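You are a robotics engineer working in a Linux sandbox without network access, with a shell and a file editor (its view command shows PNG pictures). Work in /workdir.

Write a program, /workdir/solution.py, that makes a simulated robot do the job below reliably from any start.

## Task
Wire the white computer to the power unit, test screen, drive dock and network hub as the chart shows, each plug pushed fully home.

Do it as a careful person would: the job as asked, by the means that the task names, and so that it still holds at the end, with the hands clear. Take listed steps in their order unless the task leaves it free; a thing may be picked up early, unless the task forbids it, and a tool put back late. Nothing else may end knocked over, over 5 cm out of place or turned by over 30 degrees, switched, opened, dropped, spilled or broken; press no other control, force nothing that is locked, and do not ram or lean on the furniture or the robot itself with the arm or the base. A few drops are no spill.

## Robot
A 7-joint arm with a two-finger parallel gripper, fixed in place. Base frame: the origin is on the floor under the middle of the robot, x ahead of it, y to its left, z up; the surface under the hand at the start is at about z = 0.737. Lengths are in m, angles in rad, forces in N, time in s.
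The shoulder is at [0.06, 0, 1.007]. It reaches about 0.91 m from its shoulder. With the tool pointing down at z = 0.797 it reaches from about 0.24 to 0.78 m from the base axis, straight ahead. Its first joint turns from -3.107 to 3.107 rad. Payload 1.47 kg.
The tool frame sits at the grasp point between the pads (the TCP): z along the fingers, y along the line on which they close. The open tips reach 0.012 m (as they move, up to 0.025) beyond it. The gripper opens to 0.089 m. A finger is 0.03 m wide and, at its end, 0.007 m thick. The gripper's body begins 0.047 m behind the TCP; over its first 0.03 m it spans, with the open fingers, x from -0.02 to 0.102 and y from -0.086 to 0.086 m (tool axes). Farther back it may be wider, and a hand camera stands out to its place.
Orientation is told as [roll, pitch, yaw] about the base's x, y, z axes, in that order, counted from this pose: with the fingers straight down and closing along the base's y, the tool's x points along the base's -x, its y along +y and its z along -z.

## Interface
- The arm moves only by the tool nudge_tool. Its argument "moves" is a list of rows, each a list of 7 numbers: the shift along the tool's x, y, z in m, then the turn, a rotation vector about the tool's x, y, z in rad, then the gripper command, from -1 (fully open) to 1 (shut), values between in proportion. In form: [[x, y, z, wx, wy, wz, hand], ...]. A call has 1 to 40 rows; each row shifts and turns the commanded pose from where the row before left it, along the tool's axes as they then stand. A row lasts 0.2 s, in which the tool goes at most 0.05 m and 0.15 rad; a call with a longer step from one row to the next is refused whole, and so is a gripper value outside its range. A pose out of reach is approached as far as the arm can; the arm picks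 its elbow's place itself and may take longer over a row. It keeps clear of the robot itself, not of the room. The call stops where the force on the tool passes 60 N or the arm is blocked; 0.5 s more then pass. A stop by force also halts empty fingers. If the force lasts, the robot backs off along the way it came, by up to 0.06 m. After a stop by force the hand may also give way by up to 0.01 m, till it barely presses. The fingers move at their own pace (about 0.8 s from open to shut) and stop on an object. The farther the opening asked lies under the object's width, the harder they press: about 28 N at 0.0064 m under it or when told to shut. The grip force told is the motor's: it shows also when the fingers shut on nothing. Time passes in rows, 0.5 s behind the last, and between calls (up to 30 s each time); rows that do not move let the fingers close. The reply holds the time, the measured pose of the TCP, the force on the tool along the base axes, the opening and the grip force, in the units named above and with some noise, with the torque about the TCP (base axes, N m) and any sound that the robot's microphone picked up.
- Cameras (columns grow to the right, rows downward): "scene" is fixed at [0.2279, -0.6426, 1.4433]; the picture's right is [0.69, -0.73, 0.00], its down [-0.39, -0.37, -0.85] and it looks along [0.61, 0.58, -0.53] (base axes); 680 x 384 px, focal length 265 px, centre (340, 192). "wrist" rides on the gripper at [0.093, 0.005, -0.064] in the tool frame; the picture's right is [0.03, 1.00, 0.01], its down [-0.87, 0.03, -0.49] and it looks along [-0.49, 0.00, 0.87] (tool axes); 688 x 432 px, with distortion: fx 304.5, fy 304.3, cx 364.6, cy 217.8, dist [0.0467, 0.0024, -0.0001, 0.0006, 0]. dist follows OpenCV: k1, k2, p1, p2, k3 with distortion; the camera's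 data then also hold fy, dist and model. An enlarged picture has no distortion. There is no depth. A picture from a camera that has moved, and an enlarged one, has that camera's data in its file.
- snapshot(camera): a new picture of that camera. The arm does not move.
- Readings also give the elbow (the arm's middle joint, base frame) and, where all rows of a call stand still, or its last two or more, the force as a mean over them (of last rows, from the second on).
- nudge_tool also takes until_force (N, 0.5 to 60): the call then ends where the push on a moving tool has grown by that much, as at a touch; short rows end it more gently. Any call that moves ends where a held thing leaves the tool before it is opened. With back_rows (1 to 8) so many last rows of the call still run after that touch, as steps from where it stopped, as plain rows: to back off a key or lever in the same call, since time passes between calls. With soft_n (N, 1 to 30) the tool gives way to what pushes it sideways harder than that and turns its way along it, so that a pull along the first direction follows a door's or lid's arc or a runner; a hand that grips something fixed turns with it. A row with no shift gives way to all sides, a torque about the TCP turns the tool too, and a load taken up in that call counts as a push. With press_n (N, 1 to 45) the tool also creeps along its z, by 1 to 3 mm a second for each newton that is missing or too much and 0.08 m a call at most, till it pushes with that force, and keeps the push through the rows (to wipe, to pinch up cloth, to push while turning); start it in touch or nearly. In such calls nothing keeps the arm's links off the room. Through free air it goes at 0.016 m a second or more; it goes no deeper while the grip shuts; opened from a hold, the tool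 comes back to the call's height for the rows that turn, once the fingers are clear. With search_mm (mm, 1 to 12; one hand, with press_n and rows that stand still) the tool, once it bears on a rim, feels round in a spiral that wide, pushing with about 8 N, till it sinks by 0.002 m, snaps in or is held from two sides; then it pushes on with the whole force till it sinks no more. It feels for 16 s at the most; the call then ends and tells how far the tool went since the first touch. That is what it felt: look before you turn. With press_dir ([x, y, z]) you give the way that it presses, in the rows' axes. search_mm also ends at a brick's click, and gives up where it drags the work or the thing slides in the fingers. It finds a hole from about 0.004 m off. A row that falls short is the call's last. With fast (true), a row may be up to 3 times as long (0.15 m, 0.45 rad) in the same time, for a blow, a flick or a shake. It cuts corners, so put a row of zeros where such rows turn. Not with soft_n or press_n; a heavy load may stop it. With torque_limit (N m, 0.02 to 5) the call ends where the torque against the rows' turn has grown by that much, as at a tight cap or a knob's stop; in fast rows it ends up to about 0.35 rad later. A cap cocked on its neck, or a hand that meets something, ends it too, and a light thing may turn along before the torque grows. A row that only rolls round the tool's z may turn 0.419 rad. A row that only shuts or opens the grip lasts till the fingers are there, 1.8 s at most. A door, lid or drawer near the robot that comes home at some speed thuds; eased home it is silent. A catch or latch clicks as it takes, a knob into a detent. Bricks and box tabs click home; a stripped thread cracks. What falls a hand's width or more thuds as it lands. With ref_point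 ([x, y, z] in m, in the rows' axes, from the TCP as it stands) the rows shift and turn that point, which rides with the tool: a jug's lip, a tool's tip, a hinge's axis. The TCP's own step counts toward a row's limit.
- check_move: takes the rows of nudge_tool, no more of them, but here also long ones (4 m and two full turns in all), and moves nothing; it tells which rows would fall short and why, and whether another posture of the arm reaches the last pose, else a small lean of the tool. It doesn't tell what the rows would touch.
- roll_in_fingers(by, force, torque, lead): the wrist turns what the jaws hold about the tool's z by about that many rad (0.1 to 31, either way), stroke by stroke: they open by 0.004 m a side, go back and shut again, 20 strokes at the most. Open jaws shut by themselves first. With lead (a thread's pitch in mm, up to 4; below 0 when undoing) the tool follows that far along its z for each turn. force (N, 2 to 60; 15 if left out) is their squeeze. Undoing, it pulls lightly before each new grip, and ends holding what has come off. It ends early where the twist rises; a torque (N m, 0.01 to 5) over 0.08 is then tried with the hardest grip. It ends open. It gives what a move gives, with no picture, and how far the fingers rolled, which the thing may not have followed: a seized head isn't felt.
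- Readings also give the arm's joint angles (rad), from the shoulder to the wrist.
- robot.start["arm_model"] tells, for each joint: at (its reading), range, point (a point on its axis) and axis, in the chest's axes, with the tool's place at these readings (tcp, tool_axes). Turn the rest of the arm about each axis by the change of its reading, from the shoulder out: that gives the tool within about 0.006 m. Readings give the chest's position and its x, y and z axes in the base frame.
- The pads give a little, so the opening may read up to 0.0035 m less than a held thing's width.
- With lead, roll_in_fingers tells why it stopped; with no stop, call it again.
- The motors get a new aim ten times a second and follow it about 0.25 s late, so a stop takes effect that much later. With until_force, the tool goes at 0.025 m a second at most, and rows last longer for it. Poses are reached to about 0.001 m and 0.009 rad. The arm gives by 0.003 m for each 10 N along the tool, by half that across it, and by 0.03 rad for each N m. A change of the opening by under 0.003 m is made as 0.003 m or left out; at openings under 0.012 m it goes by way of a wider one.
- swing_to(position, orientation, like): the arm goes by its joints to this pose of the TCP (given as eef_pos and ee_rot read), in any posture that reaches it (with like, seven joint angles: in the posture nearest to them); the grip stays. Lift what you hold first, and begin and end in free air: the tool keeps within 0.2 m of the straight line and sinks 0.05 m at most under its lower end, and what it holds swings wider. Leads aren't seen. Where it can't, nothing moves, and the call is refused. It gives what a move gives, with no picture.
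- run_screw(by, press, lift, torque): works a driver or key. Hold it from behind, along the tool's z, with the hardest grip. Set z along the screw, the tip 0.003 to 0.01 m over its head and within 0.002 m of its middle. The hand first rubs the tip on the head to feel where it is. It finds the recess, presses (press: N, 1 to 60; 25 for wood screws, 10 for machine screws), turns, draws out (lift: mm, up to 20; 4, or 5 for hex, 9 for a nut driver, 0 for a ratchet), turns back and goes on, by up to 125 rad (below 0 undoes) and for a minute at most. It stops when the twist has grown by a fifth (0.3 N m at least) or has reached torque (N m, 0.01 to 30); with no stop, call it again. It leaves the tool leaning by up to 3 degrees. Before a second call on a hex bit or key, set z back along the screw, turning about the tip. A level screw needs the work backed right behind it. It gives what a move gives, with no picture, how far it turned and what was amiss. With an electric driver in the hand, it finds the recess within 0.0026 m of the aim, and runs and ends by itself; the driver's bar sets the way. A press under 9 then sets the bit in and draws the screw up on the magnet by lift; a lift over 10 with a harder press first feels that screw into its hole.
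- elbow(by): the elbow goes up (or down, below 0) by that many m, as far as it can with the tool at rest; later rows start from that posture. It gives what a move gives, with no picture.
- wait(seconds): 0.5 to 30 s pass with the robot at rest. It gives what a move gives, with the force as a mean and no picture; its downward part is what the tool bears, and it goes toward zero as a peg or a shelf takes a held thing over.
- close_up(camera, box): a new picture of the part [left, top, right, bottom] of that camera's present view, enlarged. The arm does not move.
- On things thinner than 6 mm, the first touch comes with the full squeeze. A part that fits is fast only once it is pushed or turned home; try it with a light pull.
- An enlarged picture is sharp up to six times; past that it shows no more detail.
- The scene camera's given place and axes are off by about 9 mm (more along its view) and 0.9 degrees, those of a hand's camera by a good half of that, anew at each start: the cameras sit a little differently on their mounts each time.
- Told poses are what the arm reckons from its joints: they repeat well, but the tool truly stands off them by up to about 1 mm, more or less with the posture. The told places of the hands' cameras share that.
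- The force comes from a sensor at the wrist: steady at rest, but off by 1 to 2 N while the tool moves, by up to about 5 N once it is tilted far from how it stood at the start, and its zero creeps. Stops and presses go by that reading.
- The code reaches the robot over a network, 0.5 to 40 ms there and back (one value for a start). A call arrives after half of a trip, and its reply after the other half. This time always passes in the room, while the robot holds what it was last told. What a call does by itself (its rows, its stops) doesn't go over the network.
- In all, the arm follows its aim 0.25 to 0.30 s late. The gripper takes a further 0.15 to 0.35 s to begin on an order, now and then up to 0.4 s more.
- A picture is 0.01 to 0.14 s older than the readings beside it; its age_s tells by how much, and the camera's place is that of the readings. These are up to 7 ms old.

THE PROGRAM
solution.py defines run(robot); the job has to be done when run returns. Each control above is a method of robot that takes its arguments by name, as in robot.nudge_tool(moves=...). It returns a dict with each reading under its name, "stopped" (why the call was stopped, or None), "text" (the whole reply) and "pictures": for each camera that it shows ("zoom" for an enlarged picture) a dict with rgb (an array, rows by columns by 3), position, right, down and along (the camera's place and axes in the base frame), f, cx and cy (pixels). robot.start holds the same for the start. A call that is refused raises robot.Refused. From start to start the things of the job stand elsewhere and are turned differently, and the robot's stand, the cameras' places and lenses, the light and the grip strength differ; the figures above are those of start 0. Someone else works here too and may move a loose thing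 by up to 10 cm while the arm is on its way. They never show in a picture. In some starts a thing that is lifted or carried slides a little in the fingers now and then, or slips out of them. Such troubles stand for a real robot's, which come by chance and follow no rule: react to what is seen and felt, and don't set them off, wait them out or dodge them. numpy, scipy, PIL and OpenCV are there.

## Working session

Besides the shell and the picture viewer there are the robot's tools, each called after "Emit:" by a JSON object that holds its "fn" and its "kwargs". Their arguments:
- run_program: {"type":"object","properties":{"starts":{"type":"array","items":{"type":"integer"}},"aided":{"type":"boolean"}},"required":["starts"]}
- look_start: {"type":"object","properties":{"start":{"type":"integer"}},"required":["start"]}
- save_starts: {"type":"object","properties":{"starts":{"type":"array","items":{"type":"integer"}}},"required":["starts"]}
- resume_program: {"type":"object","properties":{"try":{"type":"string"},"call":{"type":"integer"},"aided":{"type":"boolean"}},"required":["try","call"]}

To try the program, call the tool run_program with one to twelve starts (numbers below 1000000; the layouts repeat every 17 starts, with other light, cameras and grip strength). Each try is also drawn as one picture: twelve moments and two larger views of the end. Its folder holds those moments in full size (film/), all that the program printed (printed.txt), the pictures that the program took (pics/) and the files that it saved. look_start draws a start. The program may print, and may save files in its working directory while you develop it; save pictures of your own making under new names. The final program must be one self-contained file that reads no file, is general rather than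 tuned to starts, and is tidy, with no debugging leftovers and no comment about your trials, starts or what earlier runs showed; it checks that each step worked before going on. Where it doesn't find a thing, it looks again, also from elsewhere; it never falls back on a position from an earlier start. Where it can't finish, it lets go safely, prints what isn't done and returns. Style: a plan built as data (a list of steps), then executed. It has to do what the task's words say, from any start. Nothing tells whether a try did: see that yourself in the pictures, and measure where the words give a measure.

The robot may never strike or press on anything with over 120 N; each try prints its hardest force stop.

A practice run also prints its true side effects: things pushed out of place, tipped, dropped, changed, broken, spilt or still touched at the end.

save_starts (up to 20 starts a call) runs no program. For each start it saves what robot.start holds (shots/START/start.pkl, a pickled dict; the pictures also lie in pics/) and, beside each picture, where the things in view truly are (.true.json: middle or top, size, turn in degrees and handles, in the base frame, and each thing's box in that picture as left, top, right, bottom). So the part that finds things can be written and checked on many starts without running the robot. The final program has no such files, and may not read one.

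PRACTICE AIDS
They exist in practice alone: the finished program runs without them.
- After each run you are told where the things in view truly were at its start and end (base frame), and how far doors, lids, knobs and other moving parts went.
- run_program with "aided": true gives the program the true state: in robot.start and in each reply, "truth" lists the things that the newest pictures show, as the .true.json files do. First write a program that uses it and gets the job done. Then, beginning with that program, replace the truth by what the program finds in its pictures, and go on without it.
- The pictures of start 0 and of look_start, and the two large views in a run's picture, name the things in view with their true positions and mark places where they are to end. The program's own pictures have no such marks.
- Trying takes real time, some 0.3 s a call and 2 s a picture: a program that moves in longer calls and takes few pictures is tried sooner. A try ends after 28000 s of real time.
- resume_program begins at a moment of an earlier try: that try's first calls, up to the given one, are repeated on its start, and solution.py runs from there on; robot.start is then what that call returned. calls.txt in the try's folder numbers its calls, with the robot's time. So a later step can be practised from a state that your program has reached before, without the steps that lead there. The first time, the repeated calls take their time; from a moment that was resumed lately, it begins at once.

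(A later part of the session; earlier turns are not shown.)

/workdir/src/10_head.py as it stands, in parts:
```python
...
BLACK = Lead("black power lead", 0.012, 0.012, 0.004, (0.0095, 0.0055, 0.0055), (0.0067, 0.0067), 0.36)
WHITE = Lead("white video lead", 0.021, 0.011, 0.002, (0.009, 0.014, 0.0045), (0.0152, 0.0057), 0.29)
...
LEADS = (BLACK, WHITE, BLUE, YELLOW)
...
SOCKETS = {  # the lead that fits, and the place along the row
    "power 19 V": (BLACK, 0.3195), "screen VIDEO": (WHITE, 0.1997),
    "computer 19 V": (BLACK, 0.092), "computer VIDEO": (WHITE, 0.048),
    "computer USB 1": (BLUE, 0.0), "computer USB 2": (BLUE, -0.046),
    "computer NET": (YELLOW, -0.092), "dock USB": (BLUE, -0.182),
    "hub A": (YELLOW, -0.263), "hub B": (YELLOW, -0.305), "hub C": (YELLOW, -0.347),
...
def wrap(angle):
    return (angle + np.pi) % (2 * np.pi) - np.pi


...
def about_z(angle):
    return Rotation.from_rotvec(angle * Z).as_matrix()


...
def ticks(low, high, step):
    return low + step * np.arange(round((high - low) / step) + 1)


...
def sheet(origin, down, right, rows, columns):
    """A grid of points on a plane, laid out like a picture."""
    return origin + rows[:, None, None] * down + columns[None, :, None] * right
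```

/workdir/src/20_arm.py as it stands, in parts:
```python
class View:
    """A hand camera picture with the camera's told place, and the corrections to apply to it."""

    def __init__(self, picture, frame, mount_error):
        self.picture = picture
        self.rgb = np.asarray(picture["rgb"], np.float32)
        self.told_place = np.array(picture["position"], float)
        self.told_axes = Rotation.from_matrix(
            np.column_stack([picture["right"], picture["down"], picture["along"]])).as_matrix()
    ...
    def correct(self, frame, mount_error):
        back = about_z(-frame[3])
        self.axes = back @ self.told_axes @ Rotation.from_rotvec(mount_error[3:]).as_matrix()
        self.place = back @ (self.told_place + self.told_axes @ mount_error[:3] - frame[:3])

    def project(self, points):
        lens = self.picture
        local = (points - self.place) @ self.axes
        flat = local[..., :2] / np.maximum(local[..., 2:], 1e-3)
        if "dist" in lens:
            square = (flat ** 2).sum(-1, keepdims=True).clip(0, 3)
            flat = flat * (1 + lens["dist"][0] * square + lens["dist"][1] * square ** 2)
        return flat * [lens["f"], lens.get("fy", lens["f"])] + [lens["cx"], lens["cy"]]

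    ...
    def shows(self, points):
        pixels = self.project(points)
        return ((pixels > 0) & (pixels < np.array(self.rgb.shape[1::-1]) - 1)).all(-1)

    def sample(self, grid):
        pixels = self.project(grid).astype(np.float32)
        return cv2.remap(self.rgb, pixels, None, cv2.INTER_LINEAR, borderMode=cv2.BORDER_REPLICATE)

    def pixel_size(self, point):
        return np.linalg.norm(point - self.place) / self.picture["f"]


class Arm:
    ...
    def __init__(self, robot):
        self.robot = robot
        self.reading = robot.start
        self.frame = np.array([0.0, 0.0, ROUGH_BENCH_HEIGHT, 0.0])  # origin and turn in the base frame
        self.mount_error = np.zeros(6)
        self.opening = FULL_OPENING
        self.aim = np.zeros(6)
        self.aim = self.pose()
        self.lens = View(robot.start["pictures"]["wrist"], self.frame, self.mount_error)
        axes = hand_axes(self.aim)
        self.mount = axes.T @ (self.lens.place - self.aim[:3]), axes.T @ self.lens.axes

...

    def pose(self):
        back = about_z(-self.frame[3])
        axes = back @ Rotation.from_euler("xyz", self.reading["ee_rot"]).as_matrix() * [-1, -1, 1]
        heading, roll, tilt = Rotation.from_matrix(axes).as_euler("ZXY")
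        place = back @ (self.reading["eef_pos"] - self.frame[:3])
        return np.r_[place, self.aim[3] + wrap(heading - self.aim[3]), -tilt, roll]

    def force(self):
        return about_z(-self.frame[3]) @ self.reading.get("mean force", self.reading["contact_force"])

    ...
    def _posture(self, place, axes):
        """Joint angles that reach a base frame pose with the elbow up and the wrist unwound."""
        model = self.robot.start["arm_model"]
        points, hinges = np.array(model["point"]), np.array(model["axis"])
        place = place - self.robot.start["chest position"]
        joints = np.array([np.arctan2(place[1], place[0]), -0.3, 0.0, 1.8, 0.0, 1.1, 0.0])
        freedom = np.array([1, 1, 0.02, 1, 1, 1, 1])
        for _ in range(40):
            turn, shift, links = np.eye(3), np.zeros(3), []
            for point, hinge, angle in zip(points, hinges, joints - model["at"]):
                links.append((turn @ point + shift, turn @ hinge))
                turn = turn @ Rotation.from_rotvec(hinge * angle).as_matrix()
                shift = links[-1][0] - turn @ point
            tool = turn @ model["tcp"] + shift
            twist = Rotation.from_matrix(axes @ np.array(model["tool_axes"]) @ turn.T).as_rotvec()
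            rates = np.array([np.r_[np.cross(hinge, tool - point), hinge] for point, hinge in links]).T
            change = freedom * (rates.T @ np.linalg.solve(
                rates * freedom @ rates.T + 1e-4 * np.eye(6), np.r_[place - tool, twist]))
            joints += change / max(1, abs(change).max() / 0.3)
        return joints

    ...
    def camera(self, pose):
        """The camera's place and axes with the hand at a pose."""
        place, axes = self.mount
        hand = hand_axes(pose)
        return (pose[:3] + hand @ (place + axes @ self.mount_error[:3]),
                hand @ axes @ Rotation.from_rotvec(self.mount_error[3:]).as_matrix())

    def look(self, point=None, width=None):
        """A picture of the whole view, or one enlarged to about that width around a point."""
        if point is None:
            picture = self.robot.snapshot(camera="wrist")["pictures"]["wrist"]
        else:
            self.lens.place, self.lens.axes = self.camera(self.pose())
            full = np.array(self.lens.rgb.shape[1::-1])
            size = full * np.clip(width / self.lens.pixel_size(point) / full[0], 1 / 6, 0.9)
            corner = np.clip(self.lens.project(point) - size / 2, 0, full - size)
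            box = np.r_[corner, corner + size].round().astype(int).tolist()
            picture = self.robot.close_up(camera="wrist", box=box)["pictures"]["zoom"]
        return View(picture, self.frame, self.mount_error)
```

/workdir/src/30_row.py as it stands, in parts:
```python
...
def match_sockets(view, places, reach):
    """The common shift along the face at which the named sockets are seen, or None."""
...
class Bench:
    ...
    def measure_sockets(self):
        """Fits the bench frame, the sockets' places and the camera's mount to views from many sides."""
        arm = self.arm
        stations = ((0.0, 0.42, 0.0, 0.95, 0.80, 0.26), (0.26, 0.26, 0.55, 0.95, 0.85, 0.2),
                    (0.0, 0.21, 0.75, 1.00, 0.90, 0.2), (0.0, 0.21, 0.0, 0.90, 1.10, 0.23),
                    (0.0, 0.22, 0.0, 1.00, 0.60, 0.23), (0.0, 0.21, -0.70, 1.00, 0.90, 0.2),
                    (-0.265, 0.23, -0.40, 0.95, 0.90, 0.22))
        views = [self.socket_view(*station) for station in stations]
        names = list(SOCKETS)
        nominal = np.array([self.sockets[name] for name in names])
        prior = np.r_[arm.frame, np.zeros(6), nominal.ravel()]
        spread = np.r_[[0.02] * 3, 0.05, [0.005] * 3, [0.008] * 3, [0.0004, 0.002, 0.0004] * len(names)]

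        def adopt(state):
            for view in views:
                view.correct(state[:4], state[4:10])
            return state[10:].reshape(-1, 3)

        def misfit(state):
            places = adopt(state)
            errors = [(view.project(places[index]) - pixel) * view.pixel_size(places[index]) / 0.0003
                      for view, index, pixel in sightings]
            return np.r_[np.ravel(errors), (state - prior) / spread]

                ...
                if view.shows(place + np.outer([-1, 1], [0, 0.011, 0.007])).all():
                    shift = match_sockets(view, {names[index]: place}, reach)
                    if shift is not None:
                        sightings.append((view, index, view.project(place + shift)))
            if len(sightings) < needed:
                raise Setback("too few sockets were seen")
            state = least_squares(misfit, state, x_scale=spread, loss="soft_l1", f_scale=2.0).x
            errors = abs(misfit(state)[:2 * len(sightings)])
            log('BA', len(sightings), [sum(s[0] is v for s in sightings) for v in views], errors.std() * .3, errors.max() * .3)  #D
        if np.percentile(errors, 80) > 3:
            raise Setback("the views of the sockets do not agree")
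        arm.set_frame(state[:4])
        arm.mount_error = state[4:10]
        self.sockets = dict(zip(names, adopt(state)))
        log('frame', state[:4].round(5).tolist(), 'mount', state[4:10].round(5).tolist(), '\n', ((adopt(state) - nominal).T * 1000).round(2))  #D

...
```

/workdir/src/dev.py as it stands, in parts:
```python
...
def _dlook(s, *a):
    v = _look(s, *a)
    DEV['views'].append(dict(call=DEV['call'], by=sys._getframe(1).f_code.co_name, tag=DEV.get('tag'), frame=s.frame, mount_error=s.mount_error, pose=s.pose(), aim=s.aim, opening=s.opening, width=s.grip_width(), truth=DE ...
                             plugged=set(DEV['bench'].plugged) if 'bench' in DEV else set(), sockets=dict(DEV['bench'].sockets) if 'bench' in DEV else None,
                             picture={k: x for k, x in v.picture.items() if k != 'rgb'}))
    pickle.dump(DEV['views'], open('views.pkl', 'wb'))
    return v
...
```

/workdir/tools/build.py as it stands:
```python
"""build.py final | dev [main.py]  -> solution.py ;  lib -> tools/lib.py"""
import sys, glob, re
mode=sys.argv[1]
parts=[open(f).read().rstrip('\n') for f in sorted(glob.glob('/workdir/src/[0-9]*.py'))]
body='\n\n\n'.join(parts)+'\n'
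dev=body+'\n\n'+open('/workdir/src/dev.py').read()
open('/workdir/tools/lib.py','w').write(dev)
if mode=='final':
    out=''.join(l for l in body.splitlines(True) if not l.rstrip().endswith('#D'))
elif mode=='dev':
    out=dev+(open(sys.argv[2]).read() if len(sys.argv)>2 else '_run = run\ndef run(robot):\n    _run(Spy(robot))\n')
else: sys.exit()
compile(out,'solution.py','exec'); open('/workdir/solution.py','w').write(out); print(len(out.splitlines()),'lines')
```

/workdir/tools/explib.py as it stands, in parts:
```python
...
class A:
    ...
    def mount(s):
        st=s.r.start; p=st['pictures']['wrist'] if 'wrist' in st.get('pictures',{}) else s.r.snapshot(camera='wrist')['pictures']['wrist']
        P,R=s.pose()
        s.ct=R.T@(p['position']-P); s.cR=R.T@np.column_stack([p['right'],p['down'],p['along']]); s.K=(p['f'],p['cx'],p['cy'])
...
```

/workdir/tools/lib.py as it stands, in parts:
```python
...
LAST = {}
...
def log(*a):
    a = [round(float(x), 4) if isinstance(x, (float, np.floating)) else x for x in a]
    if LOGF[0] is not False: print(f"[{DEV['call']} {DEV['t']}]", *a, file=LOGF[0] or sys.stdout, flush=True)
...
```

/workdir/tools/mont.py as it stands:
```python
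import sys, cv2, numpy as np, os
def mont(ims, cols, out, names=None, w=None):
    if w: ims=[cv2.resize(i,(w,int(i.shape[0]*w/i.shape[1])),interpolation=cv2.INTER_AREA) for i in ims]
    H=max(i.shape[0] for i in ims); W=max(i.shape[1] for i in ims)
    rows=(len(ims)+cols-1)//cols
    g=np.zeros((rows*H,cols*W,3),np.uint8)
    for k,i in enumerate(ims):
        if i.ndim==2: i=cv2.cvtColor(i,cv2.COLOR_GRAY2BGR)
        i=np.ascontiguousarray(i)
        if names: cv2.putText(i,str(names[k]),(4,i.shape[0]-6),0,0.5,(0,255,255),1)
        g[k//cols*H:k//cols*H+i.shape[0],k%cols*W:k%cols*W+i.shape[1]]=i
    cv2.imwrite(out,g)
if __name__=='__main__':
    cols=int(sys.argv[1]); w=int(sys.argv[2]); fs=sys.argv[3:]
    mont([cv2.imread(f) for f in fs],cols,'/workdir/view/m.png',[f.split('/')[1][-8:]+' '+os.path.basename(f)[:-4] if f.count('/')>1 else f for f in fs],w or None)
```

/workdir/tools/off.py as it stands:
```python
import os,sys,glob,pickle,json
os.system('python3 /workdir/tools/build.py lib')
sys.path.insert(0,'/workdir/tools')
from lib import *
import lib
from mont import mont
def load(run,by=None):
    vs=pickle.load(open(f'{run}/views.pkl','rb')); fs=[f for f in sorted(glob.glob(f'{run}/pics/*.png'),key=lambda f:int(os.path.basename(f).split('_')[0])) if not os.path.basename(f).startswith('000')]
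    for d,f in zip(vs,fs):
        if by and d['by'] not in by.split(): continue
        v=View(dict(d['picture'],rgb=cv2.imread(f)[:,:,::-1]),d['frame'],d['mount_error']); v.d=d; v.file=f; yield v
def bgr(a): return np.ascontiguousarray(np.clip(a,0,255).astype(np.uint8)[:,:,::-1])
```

```bash
cd /workdir && for s in 0 1 2 8 11 12; do grep -A3 '] frame ' runs/013_start$s/log.txt | tail -3; tail -2 runs/013_start$s/log.txt | head -1 | cut -c20-120; done; cat > /tmp/t3.py <<'E'
from off import *
ims=[]
for s in (11,2):
  vs=list(load(f'/workdir/runs/013_start{s}')); d=vs[-1].d
  for v in vs:
    if v.d['by']!='socket_view': continue
    v.correct(d['frame'],d['mount_error'])
    im=bgr(v.rgb); out=[]
    for n,p in d['sockets'].items():
        if v.shows(p):
            cv2.circle(im,v.project(p).astype(int).tolist(),3,(0,0,255),-1)
            f=match_sockets(v,{n:p},0.003); out.append((round(float(LAST['socket']),2),None if f is None else (f[1:]*1000).round(1).tolist()))
    print(out); ims.append(im)
mont(ims,4,'/workdir/view/m.png',w=480)
E
tools/py /tmp/t3.py
```

```text
 [[-0.12  0.05 -0.01  0.01  0.02  0.09  0.27 -0.22 -0.11 -0.05  0.07]
 [ 0.31  0.44 -0.23 -0.25 -0.18  0.02  0.15 -0.42 -0.12 -0.01  0.32]
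 [-0.06  0.03 -0.17  0.01  0.08  0.2   0.11 -0.14 -0.07 -0.03  0.04]]
 [-0.2495 -0.3799  0.0236  0.0016  0.      0.002 ] err [0.5 0.1 0.6] F [-0.9  0.1  3. ] w 0.0 q [ 0.1
 [[ 0.02 -0.18  0.01  0.06  0.05  0.03  0.11  0.02 -0.04 -0.05 -0.04]
 [-0.5   0.57 -0.99 -0.4   0.01  0.4   0.79 -0.58 -0.09  0.29  0.52]
 [-0.   -0.1   0.26  0.29  0.02 -0.11 -0.24  0.01 -0.03 -0.04 -0.04]]
 [-0.2499 -0.3797  0.0229 -0.0009 -0.003   0.    ] err [ 0.1  0.3 -0.1] F [-0.1  0.   0.1] w 0.0 q [ 
 [[-0.9  -0.11  0.04  0.27  0.5   0.78  1.22 -1.   -0.46 -0.24  0.02]
 [-1.17  0.4  -0.26 -0.37 -0.07  0.45  1.04 -0.54 -0.27  0.18  0.66]
 [-0.42 -0.06 -0.12  0.22  0.43  0.49  0.34 -0.43 -0.25 -0.15 -0.  ]]
 [-0.2505 -0.3796  0.0228  0.0026 -0.      0.003 ] err [-0.5  0.4 -0.2] F [ 0.3 -0.2  0.2] w 0.0 q [ 
 [[ 0.22  0.08 -0.02 -0.11 -0.17 -0.18 -0.19  0.07  0.07  0.1   0.13]
 [ 0.85  0.1  -0.16 -0.05 -0.21 -0.28 -0.3   0.24  0.1  -0.09 -0.22]
 [ 0.16  0.05 -0.1  -0.06 -0.07 -0.12 -0.11  0.05  0.05  0.07  0.09]]
 [-0.2497 -0.3796  0.0253 -0.0011 -0.      0.    ] err [0.3 0.4 2.3] F [-2.7  1.2  7.7] w 0.0 q [ 0.3
 [[ 0.1   0.17 -0.1  -0.05 -0.08 -0.11 -0.15  0.03  0.06  0.06  0.09]
 [ 1.27  0.64  0.   -0.02 -0.2  -0.29 -0.34 -0.25 -0.15 -0.29 -0.36]
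 [ 0.09  0.1  -0.15 -0.14 -0.09 -0.04  0.05  0.02  0.04  0.04  0.07]]
 [-0.25   -0.3799  0.0259  0.0002  0.002   0.002 ] err [-0.   0.1  2.9] F [-3.5  2.4 10.9] w 0.0 q [ 
 [[ 0.04  0.06 -0.09 -0.04 -0.01  0.01  0.01 -0.05 -0.02  0.02  0.07]
 [ 0.4   0.21 -0.18 -0.13 -0.14 -0.12  0.01 -0.12 -0.07  0.02  0.11]
 [ 0.03  0.04 -0.1  -0.07 -0.04  0.04  0.1  -0.03 -0.01  0.01  0.04]]
 [-0.2498 -0.3799  0.0246  0.0008 -0.      0.002 ] err [0.2 0.1 1.6] F [-2.5  1.   7.9] w 0.0 q [ 0.3
[(0.98, [-0.0, -0.0]), (0.99, [-0.0, -0.2]), (0.99, [-0.0, -0.2]), (0.99, [-0.0, -0.0]), (0.99, [-0.0, -0.0])]
[(0.81, [-0.0, 0.2]), (0.92, [-0.0, 0.2])]
[(0.63, [-0.6, -0.0]), (0.98, [-0.2, -0.2]), (0.98, [-0.0, -0.0]), (0.98, [-0.0, -0.0])]
[(0.98, [-0.0, -0.0]), (0.98, [-0.0, -0.0]), (0.97, [0.2, -0.2]), (0.98, [0.2, -0.0]), (0.99, [0.2, -0.0])]
[(0.97, [0.2, -0.2]), (0.64, [-0.0, 0.2])]
[(0.97, [0.2, 0.4]), (0.98, [-0.0, 0.2]), (0.98, [-0.0, -0.0]), (0.98, [-0.2, -0.2]), (0.98, [-0.3, -0.2])]
[(0.93, [-0.0, 0.2]), (0.93, [-0.0, -0.0]), (0.93, [-0.0, -0.0]), (0.92, [0.2, 0.2])]
[(0.98, [-0.2, 0.3]), (0.99, [0.2, 0.2]), (0.99, [0.2, -0.0]), (0.99, [-0.0, -0.0]), (0.99, [-0.3, -0.0])]
[(0.78, [0.3, -0.7]), (0.86, [-0.0, -0.0])]
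[(0.98, [0.3, -1.2]), (0.98, [0.2, -0.7]), (0.98, [-0.2, -0.2]), (0.98, [-0.2, 0.4]), (0.98, [-0.0, 0.9])]
[(0.98, [1.0, 0.3]), (0.98, [0.9, 0.2]), (0.98, [0.7, 0.3]), (0.98, [0.6, 0.4]), (0.98, [0.6, 0.6])]
[(0.98, [-0.6, 1.0]), (0.98, [-0.2, 0.6]), (0.99, [-0.2, 0.3]), (0.99, [-0.2, -0.0]), (0.98, [-0.2, -0.3])]
[(0.98, [-0.3, -0.2]), (0.98, [-0.3, -0.3]), (0.98, [-0.3, -0.3]), (0.98, [-0.3, -0.3])]
[(0.94, [0.2, -0.7]), (0.89, [-0.0, -0.4]), (0.86, [-0.2, -0.3]), (0.85, [-0.0, -0.0])]
```

View /workdir/view/m.png

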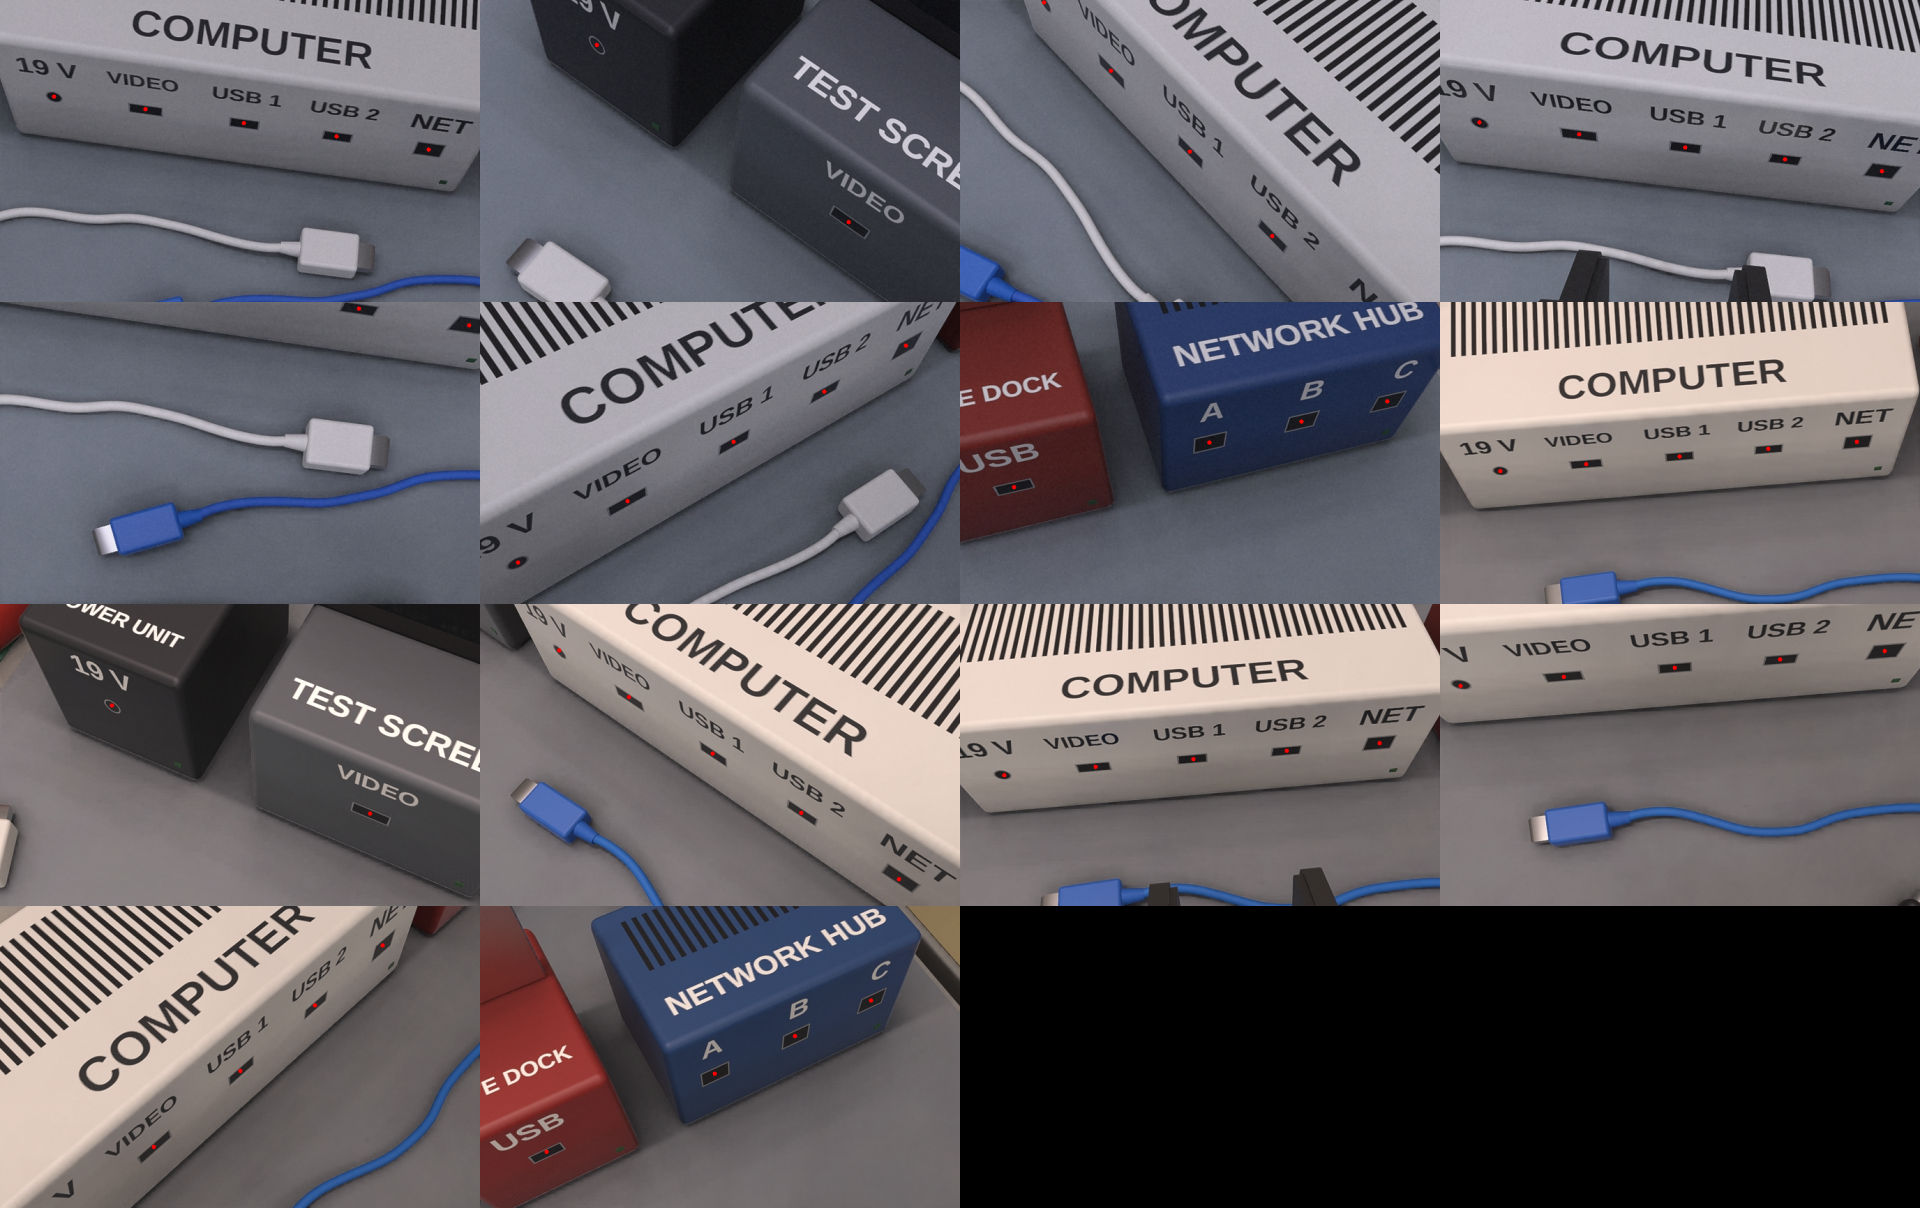

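```bash
cd /workdir && cat > /tmp/t4.py <<'E'
from off import *
import re
data={}
for s in (0,1,2,3,4,6,7,8,9,10,11,12):
  vs=list(load(f'/workdir/runs/013_start{s}')); d=vs[-1].d; views=[v for v in vs if v.d['by']=='socket_view']; names=list(SOCKETS); S=[]
  for v in views:
    v.correct(d['frame'],d['mount_error'])
    for i,(n,p) in enumerate(d['sockets'].items()):
        if v.shows(p+np.outer([-1,1],[0,.011,.007])).all():
            f=match_sockets(v,{n:p},0.003)
            if f is not None: S.append((v,i,v.project(p+f)))
  nominal=np.array([[0,y,.036] for _,y in SOCKETS.values()])
  tz=np.median([t['centre'][2]-l.height/2 for v in vs[-6::3] for t in v.d['truth'] for l in LEADS if t['name']==l.name.split()[0]+' plug'])
  L=open(f'/workdir/runs/013_start{s}/log.txt').read().splitlines()[-2]; touch=float(re.findall(r'\[([^\]]*)\]',L)[1].split()[2])-.025+d['frame'][2]
  out=f"{s:2d} rough {(views[0].d['frame']-d['frame']).round(3)} touch-true {(touch-tz)*1000:5.1f}"
  for fs,ss in ((1e-6,[.0004,.002,.0004]),(1e-6,[.0001,.0003,.0001]),(0.02,[.0001,.0003,.0001])):
    prior=np.r_[d['frame'],np.zeros(7),nominal.ravel()]; spread=np.r_[[.02]*3,.05,[.005]*3,[.008]*3,fs,ss*11]
    def mis(u):
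        st=prior+u*spread; P=st[11:].reshape(-1,3)
        for v in views: v.correct(st[:4],st[4:10])
        e=[]
        for v,i,px in S:
            c=np.array([v.picture['cx'],v.picture['cy']]); e.append(((v.project(P[i])-c)*(1+st[10])+c-px)*v.pixel_size(P[i])/.0002)
        return np.r_[np.ravel(e),u]
    r=least_squares(mis,np.zeros(len(prior))); st=prior+r.x*spread
    out+=f" | rms {r.fun[:2*len(S)].std()*.2:.2f} z {(st[2]-tz)*1000:5.1f} f {st[10]:.4f}"
  print(out, views[0].picture['cx'],views[0].picture['cy'])
E
tools/py /tmp/t4.py; grep socket_view runs/013_start2/log.txt | cut -c1-200
```

```text
 0 rough [-0.004 -0.004 -0.001 -0.002] touch-true  -0.9 | rms 0.10 z   0.7 f 0.0000 | rms 0.14 z   0.2 f -0.0000 | rms 0.14 z   0.1 f -0.0011 333.7 599.5
 1 rough [ 0.008 -0.001 -0.001 -0.01 ] touch-true  -0.5 | rms 0.18 z   1.6 f 0.0000 | rms 0.22 z   0.0 f -0.0000 | rms 0.22 z   0.0 f -0.0030 309.3 590.9
 2 rough [ 0.002 -0.006  0.     0.003] touch-true  -0.5 | rms 0.29 z   2.3 f 0.0000 | rms 0.48 z   0.7 f -0.0000 | rms 0.48 z   0.7 f -0.0080 401.3 633.7
 3 rough [-0.001  0.005  0.001  0.012] touch-true  -1.1 | rms 0.05 z  -0.1 f -0.0000 | rms 0.06 z   0.2 f 0.0000 | rms 0.06 z   0.2 f 0.0003 412.9 589.1
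 4 rough [ 0.005 -0.011  0.006  0.008] touch-true  -0.8 | rms 0.09 z  -0.8 f 0.0000 | rms 0.11 z  -1.3 f 0.0000 | rms 0.11 z  -1.3 f 0.0004 311.3 639.2
 6 rough [-0.01   0.001  0.004 -0.012] touch-true  -0.5 | rms 0.06 z   0.5 f 0.0000 | rms 0.10 z   0.4 f -0.0000 | rms 0.10 z   0.3 f -0.0007 365.9 637.2
 7 rough [-0.002 -0.006 -0.009 -0.009] touch-true  -1.0 | rms 0.09 z  -0.9 f -0.0000 | rms 0.11 z  -0.3 f -0.0000 | rms 0.11 z  -0.3 f -0.0016 259.9 596.3
 8 rough [-0.003  0.004 -0.009 -0.003] touch-true  -0.5 | rms 0.06 z  -0.7 f -0.0000 | rms 0.12 z  -0.9 f 0.0000 | rms 0.12 z  -0.9 f 0.0009 412.1 700.1
 9 rough [ 0.013  0.003 -0.006  0.004] touch-true  -0.6 | rms 0.05 z   0.9 f 0.0000 | rms 0.08 z   0.6 f 0.0000 | rms 0.07 z   0.6 f 0.0023 352.7 650.1
10 rough [-0.006 -0.004  0.003  0.005] touch-true  -0.2 | rms 0.09 z   1.3 f -0.0000 | rms 0.12 z   1.6 f -0.0000 | rms 0.12 z   1.6 f -0.0030 349.8 645.7
11 rough [ 0.006  0.005 -0.006  0.015] touch-true  -0.5 | rms 0.06 z  -1.3 f 0.0000 | rms 0.12 z  -1.6 f 0.0000 | rms 0.12 z  -1.6 f 0.0015 362.0 662.7
12 rough [ 0.001  0.001 -0.     0.002] touch-true  -0.4 | rms 0.05 z  -0.6 f -0.0000 | rms 0.06 z  -0.5 f 0.0000 | rms 0.06 z  -0.5 f 0.0005 278.6 684.7
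[9 15.2]    mv socket_view [-0.2642 -0.001   0.2752  0.0028  0.801  -0.0035] err [-0.5  0.1 -0. ] F [-0.7  0.2  0.6] w 0.0303 q [ 1.  -0.6 -0.   2.7 -1.   0.9  1.6]  
[11 17.6]    mv socket_view [-0.1406  0.1729  0.144   0.5486  0.852   0.    ] err [-0.2  0.3 -0.3] F [-0.5  0.1  0.6] w 0.0303 q [ 0.8  0.3 -0.1  2.1 -2.   0.2  2.2]  
[13 20.2]    mv socket_view [-0.089  -0.0839  0.109   0.75    0.904  -0.0012] err [-0.1  0.5  0.1] F [-0.6 -0.2  1. ] w 0.0303 q [-1.1  0.7  1.3  2.3 -3.   0.1  2.1]  
[15 22.4]    mv socket_view [-0.1189 -0.001   0.0972  0.0038  1.098  -0.0018] err [-0.1  0.1  0.2] F [-1.1 -0.   1. ] w 0.0303 q [-0.6  0.7  1.3  2.6 -2.3  1.3  2.4]  
[17 24.2]    mv socket_view [-0.1583 -0.0003  0.1245  0.0024  0.602   0.    ] err [-0.1  0.8 -0.1] F [-0.8  0.1  0.6] w 0.0303 q [-0.9  0.7  1.7  2.5 -1.6  1.   1.8]  
[19 26.4]    mv socket_view [-0.0942  0.0781  0.1089 -0.7003  0.895   0.0019] err [ 0.2  0.  -0. ] F [-0.5  0.   0.5] w 0.0303 q [ 0.1  0.9  1.   1.8 -1.5  1.7  2.4]  
[21 29.0]    mv socket_view [-0.1318 -0.2098  0.12   -0.4025  0.897  -0.0031] err [0.2 0.6 0.7] F [-0.8 -0.2  0.9] w 0.0303 q [-1.6  0.5  1.9  2.8 -2.   1.   2.2]  
```

```bash
cd /workdir && cat > /tmp/t5.py <<'E'
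from off import *
import re
def jac(st,q):
    m=st['arm_model']; turn,shift,links=np.eye(3),np.zeros(3),[]
    for point,hinge,a in zip(np.array(m['point']),np.array(m['axis']),q-m['at']):
        links.append((turn@point+shift+st['chest position'],turn@hinge)); p=turn@point+shift; turn=turn@Rotation.from_rotvec(hinge*a).as_matrix(); shift=p-turn@point
    return links
for s in (0,1,2,3,4,6,7,8,9,10,11,12):
  st0=pickle.load(open(f'/workdir/shots/{s}/start.pkl','rb'))
  vs=list(load(f'/workdir/runs/013_start{s}')); d=vs[-1].d; views=[v for v in vs if v.d['by']=='socket_view']; names=list(SOCKETS); S=[]
  LL=open(f'/workdir/runs/013_start{s}/log.txt').read().splitlines(); Q=lambda l:np.array(re.findall(r'\[([^\]]*)\]',l)[4].split(),float)
  qs=[Q(l) for l in LL if 'socket_view' in l]
  for v,q in zip(views,qs):
    v.J=np.array([np.r_[np.cross(h,v.told_place-p),h] for p,h in jac(st0,q)]).T; v.p0=v.told_place; v.R0=v.told_axes
    v.correct(d['frame'],d['mount_error'])
    for i,(n,p) in enumerate(d['sockets'].items()):
        if v.shows(p+np.outer([-1,1],[0,.011,.007])).all():
            f=match_sockets(v,{n:p},0.003)
            if f is not None: S.append((v,i,v.project(p+f)))
  nominal=np.array([[0,y,.036] for _,y in SOCKETS.values()]); nominal[:2,1]=.32,.2
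  tz=np.median([t['centre'][2]-l.height/2 for v in vs[-6::3] for t in v.d['truth'] for l in LEADS if t['name']==l.name.split()[0]+' plug'])
  L=LL[-2]; touch=float(re.findall(r'\[([^\]]*)\]',L)[1].split()[2])-.025+d['frame'][2]
  tp=about_z(d['frame'][3])@[-.25,-.38,0]+d['frame'][:3]; Jt=np.array([np.cross(h,tp-p) for p,h in jac(st0,Q(L))]).T
  out=f"{s:2d} touch-true {(touch-tz)*1000:5.1f}"
  for fs,ss in ((0.002,[.0001,.0003,.0001]),):
    prior=np.r_[d['frame'],np.zeros(13),nominal.ravel()]; spread=np.r_[[.02]*3,.05,[.005]*3,[.008]*3,[fs]*7,ss*11]
    def mis(u):
        st=prior+u*spread; P=st[17:].reshape(-1,3)
        for v in views:
            e=v.J@st[10:17]; v.told_place=v.p0+e[:3]; v.told_axes=Rotation.from_rotvec(e[3:]).as_matrix()@v.R0; v.correct(st[:4],st[4:10])
        return np.r_[np.ravel([(v.project(P[i])-px)*v.pixel_size(P[i])/.0001 for v,i,px in S]),u]
    r=least_squares(mis,np.zeros(len(prior))); st=prior+r.x*spread; sd=np.sqrt(np.diag(np.linalg.inv(r.jac.T@r.jac)))*spread
    out+=f" | rms {r.fun[:2*len(S)].std()*.1:.3f} z {(st[2]-tz)*1000:5.1f} z-touch {(st[2]-touch-(Jt@st[10:17])[2])*1000:5.1f} dq {(st[10:17]*1000).round(1)} dy {((st[17:]-prior[17:])[1::3]*1000).round(1)}"
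  print(out)
print((sd[:17]*1000).round(2))
E
tools/py /tmp/t5.py
```

```text
 0 touch-true  -0.9 | rms 0.043 z   0.1 z-touch   1.1 dq [-0.   0.9  0.3 -0.5  1.5  1.  -1.2] dy [-0.2 -0.  -0.2 -0.1 -0.1 -0.1  0.1  0.   0.2  0.1  0.2]
 1 touch-true  -0.5 | rms 0.039 z   0.4 z-touch   0.3 dq [ 0.1 -2.5 -1.5  1.   0.7 -0.9 -0.1] dy [-0.1 -0.1 -0.1 -0.1 -0.  -0.   0.  -0.1  0.1  0.2  0.3]
 2 touch-true  -0.5 | rms 0.052 z  -0.1 z-touch  -0.2 dq [ 0.   0.9 -3.1 -2.9  6.4 -1.6 -0.4] dy [ 0.2  0.3  0.1  0.1  0.   0.  -0.  -0.  -0.2 -0.2 -0.3]
 3 touch-true  -1.1 | rms 0.034 z   0.3 z-touch   1.3 dq [-0.  -0.5  0.5  0.1  0.9 -0.3  0.2] dy [-0.1 -0.1  0.1  0.1  0.  -0.  -0.   0.1  0.   0.  -0.1]
 4 touch-true  -0.8 | rms 0.033 z  -0.0 z-touch   1.1 dq [-0.   0.7 -0.5  0.2 -0.2  0.5  1. ] dy [-0.1  0.   0.  -0.   0.   0.   0.  -0.1  0.1 -0.   0. ]
 6 touch-true  -0.5 | rms 0.033 z  -0.6 z-touch  -0.1 dq [ 0.   0.5 -1.2 -0.2  0.7 -0.6  0.1] dy [ 0.  -0.   0.   0.  -0.  -0.   0.   0.1 -0.  -0.1 -0.1]
 7 touch-true  -1.0 | rms 0.048 z   0.0 z-touch   0.5 dq [-0.  -0.8  0.4 -0.5 -0.2 -1.4 -1.7] dy [ 0.1 -0.   0.1  0.1  0.1  0.   0.  -0.  -0.  -0.2 -0.2]
 8 touch-true  -0.5 | rms 0.038 z   0.0 z-touch   0.5 dq [-0.  -0.2  0.5  0.5 -1.2 -1.1  0.4] dy [ 0.2 -0.1  0.1  0.  -0.  -0.  -0.  -0.  -0.  -0.  -0.1]
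 9 touch-true  -0.6 | rms 0.049 z   0.5 z-touch   1.2 dq [ 0.   0.4 -0.4  0.1 -0.2  0.5 -0.9] dy [ 0.2 -0.   0.  -0.  -0.1 -0.1 -0.  -0.   0.   0.   0.1]
10 touch-true  -0.2 | rms 0.050 z  -0.1 z-touch   0.0 dq [ 0.  -0.  -1.5  0.6 -0.7 -3.2 -1.9] dy [ 0.3  0.3  0.   0.   0.   0.   0.  -0.2 -0.2 -0.2 -0.1]
11 touch-true  -0.5 | rms 0.026 z  -0.3 z-touch   0.6 dq [-0.   0.9  0.4  0.6  0.   0.1  1.2] dy [ 0.1  0.1 -0.1 -0.1 -0.1 -0.1  0.  -0.1  0.1  0.   0.1]
12 touch-true  -0.4 | rms 0.031 z   0.0 z-touch   0.4 dq [-0.   0.1  1.   0.1  0.3 -0.6 -1. ] dy [-0.   0.   0.   0.1  0.  -0.   0.   0.1 -0.  -0.  -0.1]
[0.44 1.15 0.68 2.27 0.43 0.43 0.49 1.03 1.71 1.29 2.   0.36 0.48 0.31 0.34 0.59 1.21]
```

```bash
cd /workdir
python3 - <<'E'
s=open('src/20_arm.py').read()
a=s.index('class View'); b=s.index('    def project')
s=s[:a]+'''def corrected(place, axes, rates, frame, errors):
    """Takes a told pose to the bench frame, allowing for the offsets of the joints' readings."""
    slip = rates @ errors[6:]
    back = about_z(-frame[3])
    return back @ (place + slip[:3] - frame[:3]), back @ Rotation.from_rotvec(slip[3:]).as_matrix() @ axes


def mounted(place, axes, errors):
    """Allows for how the camera sits on its mount."""
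    return place + axes @ errors[:3], axes @ Rotation.from_rotvec(errors[3:6]).as_matrix()


class View:
    """A picture of the hand's camera, with the camera's pose in the bench frame."""

    def __init__(self, picture, rates, frame, errors):
        self.picture = picture
        self.rgb = np.asarray(picture["rgb"], np.float32)
        axes = Rotation.from_matrix(np.column_stack([picture["right"], picture["down"], picture["along"]]))
        self.told = np.array(picture["position"], float), axes.as_matrix(), rates
        self.correct(frame, errors)

    def correct(self, frame, errors):
        self.place, self.axes = mounted(*corrected(*self.told, frame, errors), errors)

'''+s[b:]
s=s.replace('''        self.mount_error = np.zeros(6)
''','''        self.errors = np.zeros(13)  # shift and turn of the camera on its mount, offsets of the joints
''')
s=s.replace('''View(robot.start["pictures"]["wrist"], self.frame, self.mount_error)''','''self._view(robot.start["pictures"]["wrist"])''')
a=s.index('    def pose(self)'); b=s.index('    def force')
s=s[:a]+'''    def _chain(self, joints, point):
        """The tool's place and axes at these joint angles, and how each joint moves a point on it."""
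        model = self.robot.start["arm_model"]
        turn, shift, rates = np.eye(3), np.array(self.robot.start["chest position"]), []
        for pivot, hinge, angle in zip(model["point"], np.array(model["axis"]), np.subtract(joints, model["at"])):
            centre = turn @ pivot + shift
            rates.append(np.r_[np.cross(turn @ hinge, point - centre), turn @ hinge])
            turn = turn @ Rotation.from_rotvec(hinge * angle).as_matrix()
            shift = centre - turn @ pivot
        return turn @ model["tcp"] + shift, turn @ np.transpose(model["tool_axes"]), np.transpose(rates)

    def pose(self):
        place = np.array(self.reading["eef_pos"])
        axes = Rotation.from_euler("xyz", self.reading["ee_rot"]).as_matrix() * [-1, -1, 1]
        rates = self._chain(self.reading["joint angles"], place)[2]
        place, axes = corrected(place, axes, rates, self.frame, self.errors)
        heading, roll, tilt = Rotation.from_matrix(axes).as_euler("ZXY")
        return np.r_[place, self.aim[3] + wrap(heading - self.aim[3]), -tilt, roll]

'''+s[b:]
a=s.index('        model = self.robot.start["arm_model"]\n        points'); b=s.index('            change = freedom')
s=s[:a]+'''        joints = np.array([np.arctan2(place[1], place[0]), -0.3, 0.0, 1.8, 0.0, 1.1, 0.0])
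        freedom = np.array([1, 1, 0.02, 1, 1, 1, 1])
        for _ in range(40):
            tool, tool_axes, rates = self._chain(joints, place)
            twist = Rotation.from_matrix(axes @ tool_axes.T).as_rotvec()
'''+s[b:]
a=s.index('        return (pose[:3] + hand @ (place'); b=s.index('    def look')
s=s[:a]+'''        return mounted(pose[:3] + hand @ place, hand @ axes, self.errors)

    def _view(self, picture):
        rates = self._chain(self.reading["joint angles"], np.array(picture["position"]))[2]
        return View(picture, rates, self.frame, self.errors)

'''+s[b:]
a=s.index('        if point is None:\n')
s=s[:a]+'''        if point is None:
            return self._view(self.robot.snapshot(camera="wrist")["pictures"]["wrist"])
        self.lens.place, self.lens.axes = self.camera(self.pose())
        full = np.array(self.lens.rgb.shape[1::-1])
        size = full * np.clip(width / self.lens.pixel_size(point) / full[0], 1 / 6, 0.9)
        corner = np.clip(self.lens.project(point) - size / 2, 0, full - size)
        box = np.r_[corner, corner + size].round().astype(int).tolist()
        return self._view(self.robot.close_up(camera="wrist", box=box)["pictures"]["zoom"])
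'''
open('src/20_arm.py','w').write(s)

s=open('src/30_row.py').read()
s=s.replace('''np.r_[arm.frame, np.zeros(6), nominal.ravel()]''','''np.r_[arm.frame, arm.errors, nominal.ravel()]''')
s=s.replace('''[0.008] * 3, [0.0004, 0.002, 0.0004] * len(names)]''','''[0.008] * 3, [0.002] * 7,
                       [0.0001, 0.0005, 0.0001] * len(names)]''')
s=s.replace("state[4:10]","state[4:17]").replace("state[10:]","state[17:]").replace("arm.mount_error","arm.errors")
s=s.replace("/ 0.0003\n","/ 0.00012\n").replace("* .3, errors.max() * .3","* .12, errors.max() * .12").replace("np.percentile(errors, 80) > 3","np.percentile(errors, 80) > 5")
s=s.replace("the sockets' places and the camera's mount to views","the sockets' places and the robot's own errors to views")
open('src/30_row.py','w').write(s)
s=open('src/10_head.py').read()
s=s.replace("(BLACK, 0.3195)","(BLACK, 0.320)").replace("(WHITE, 0.1997)","(WHITE, 0.200)")
open('src/10_head.py','w').write(s)
s=open('src/dev.py').read()
s=s.replace("mount_error=s.mount_error","errors=s.errors, rates=v.told[2]")
open('src/dev.py','w').write(s)
s=open('tools/off.py').read()
s=s.replace("d['frame'],d['mount_error'])","d.get('rates',np.zeros((6,7))),d['frame'],d['errors'] if 'errors' in d else np.r_[d['mount_error'],np.zeros(7)])")
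open('tools/off.py','w').write(s)
E
cat > /tmp/t6.py <<'E'
from off import *
ims=[];names=[]
for s in (0,1,2,3,4,6,7,8,9,10,11,12):
    vs=[v for v in load(f'/workdir/runs/013_start{s}','run') if v.d['args']]
    g=sheet(0.004*Z,-X,-Y,ticks(-.02,.33,.0016),ticks(-.5,.5,.0016)); out=np.zeros(g.shape); best=np.full(g.shape[:2],9.)
    for v in vs:
        d=np.where(v.shows(g),abs(g[...,1]-v.place[1])+.1*abs(g[...,1]-v.d['args'][0][1]),9); m=d<best; out[m]=v.sample(g)[m]; best[m]=d[m]
    ims.append(bgr(out)); names.append(s)
mont(ims,3,'/workdir/view/m.png',names)
E
tools/py /tmp/t6.py
```

```text
(no output)
```

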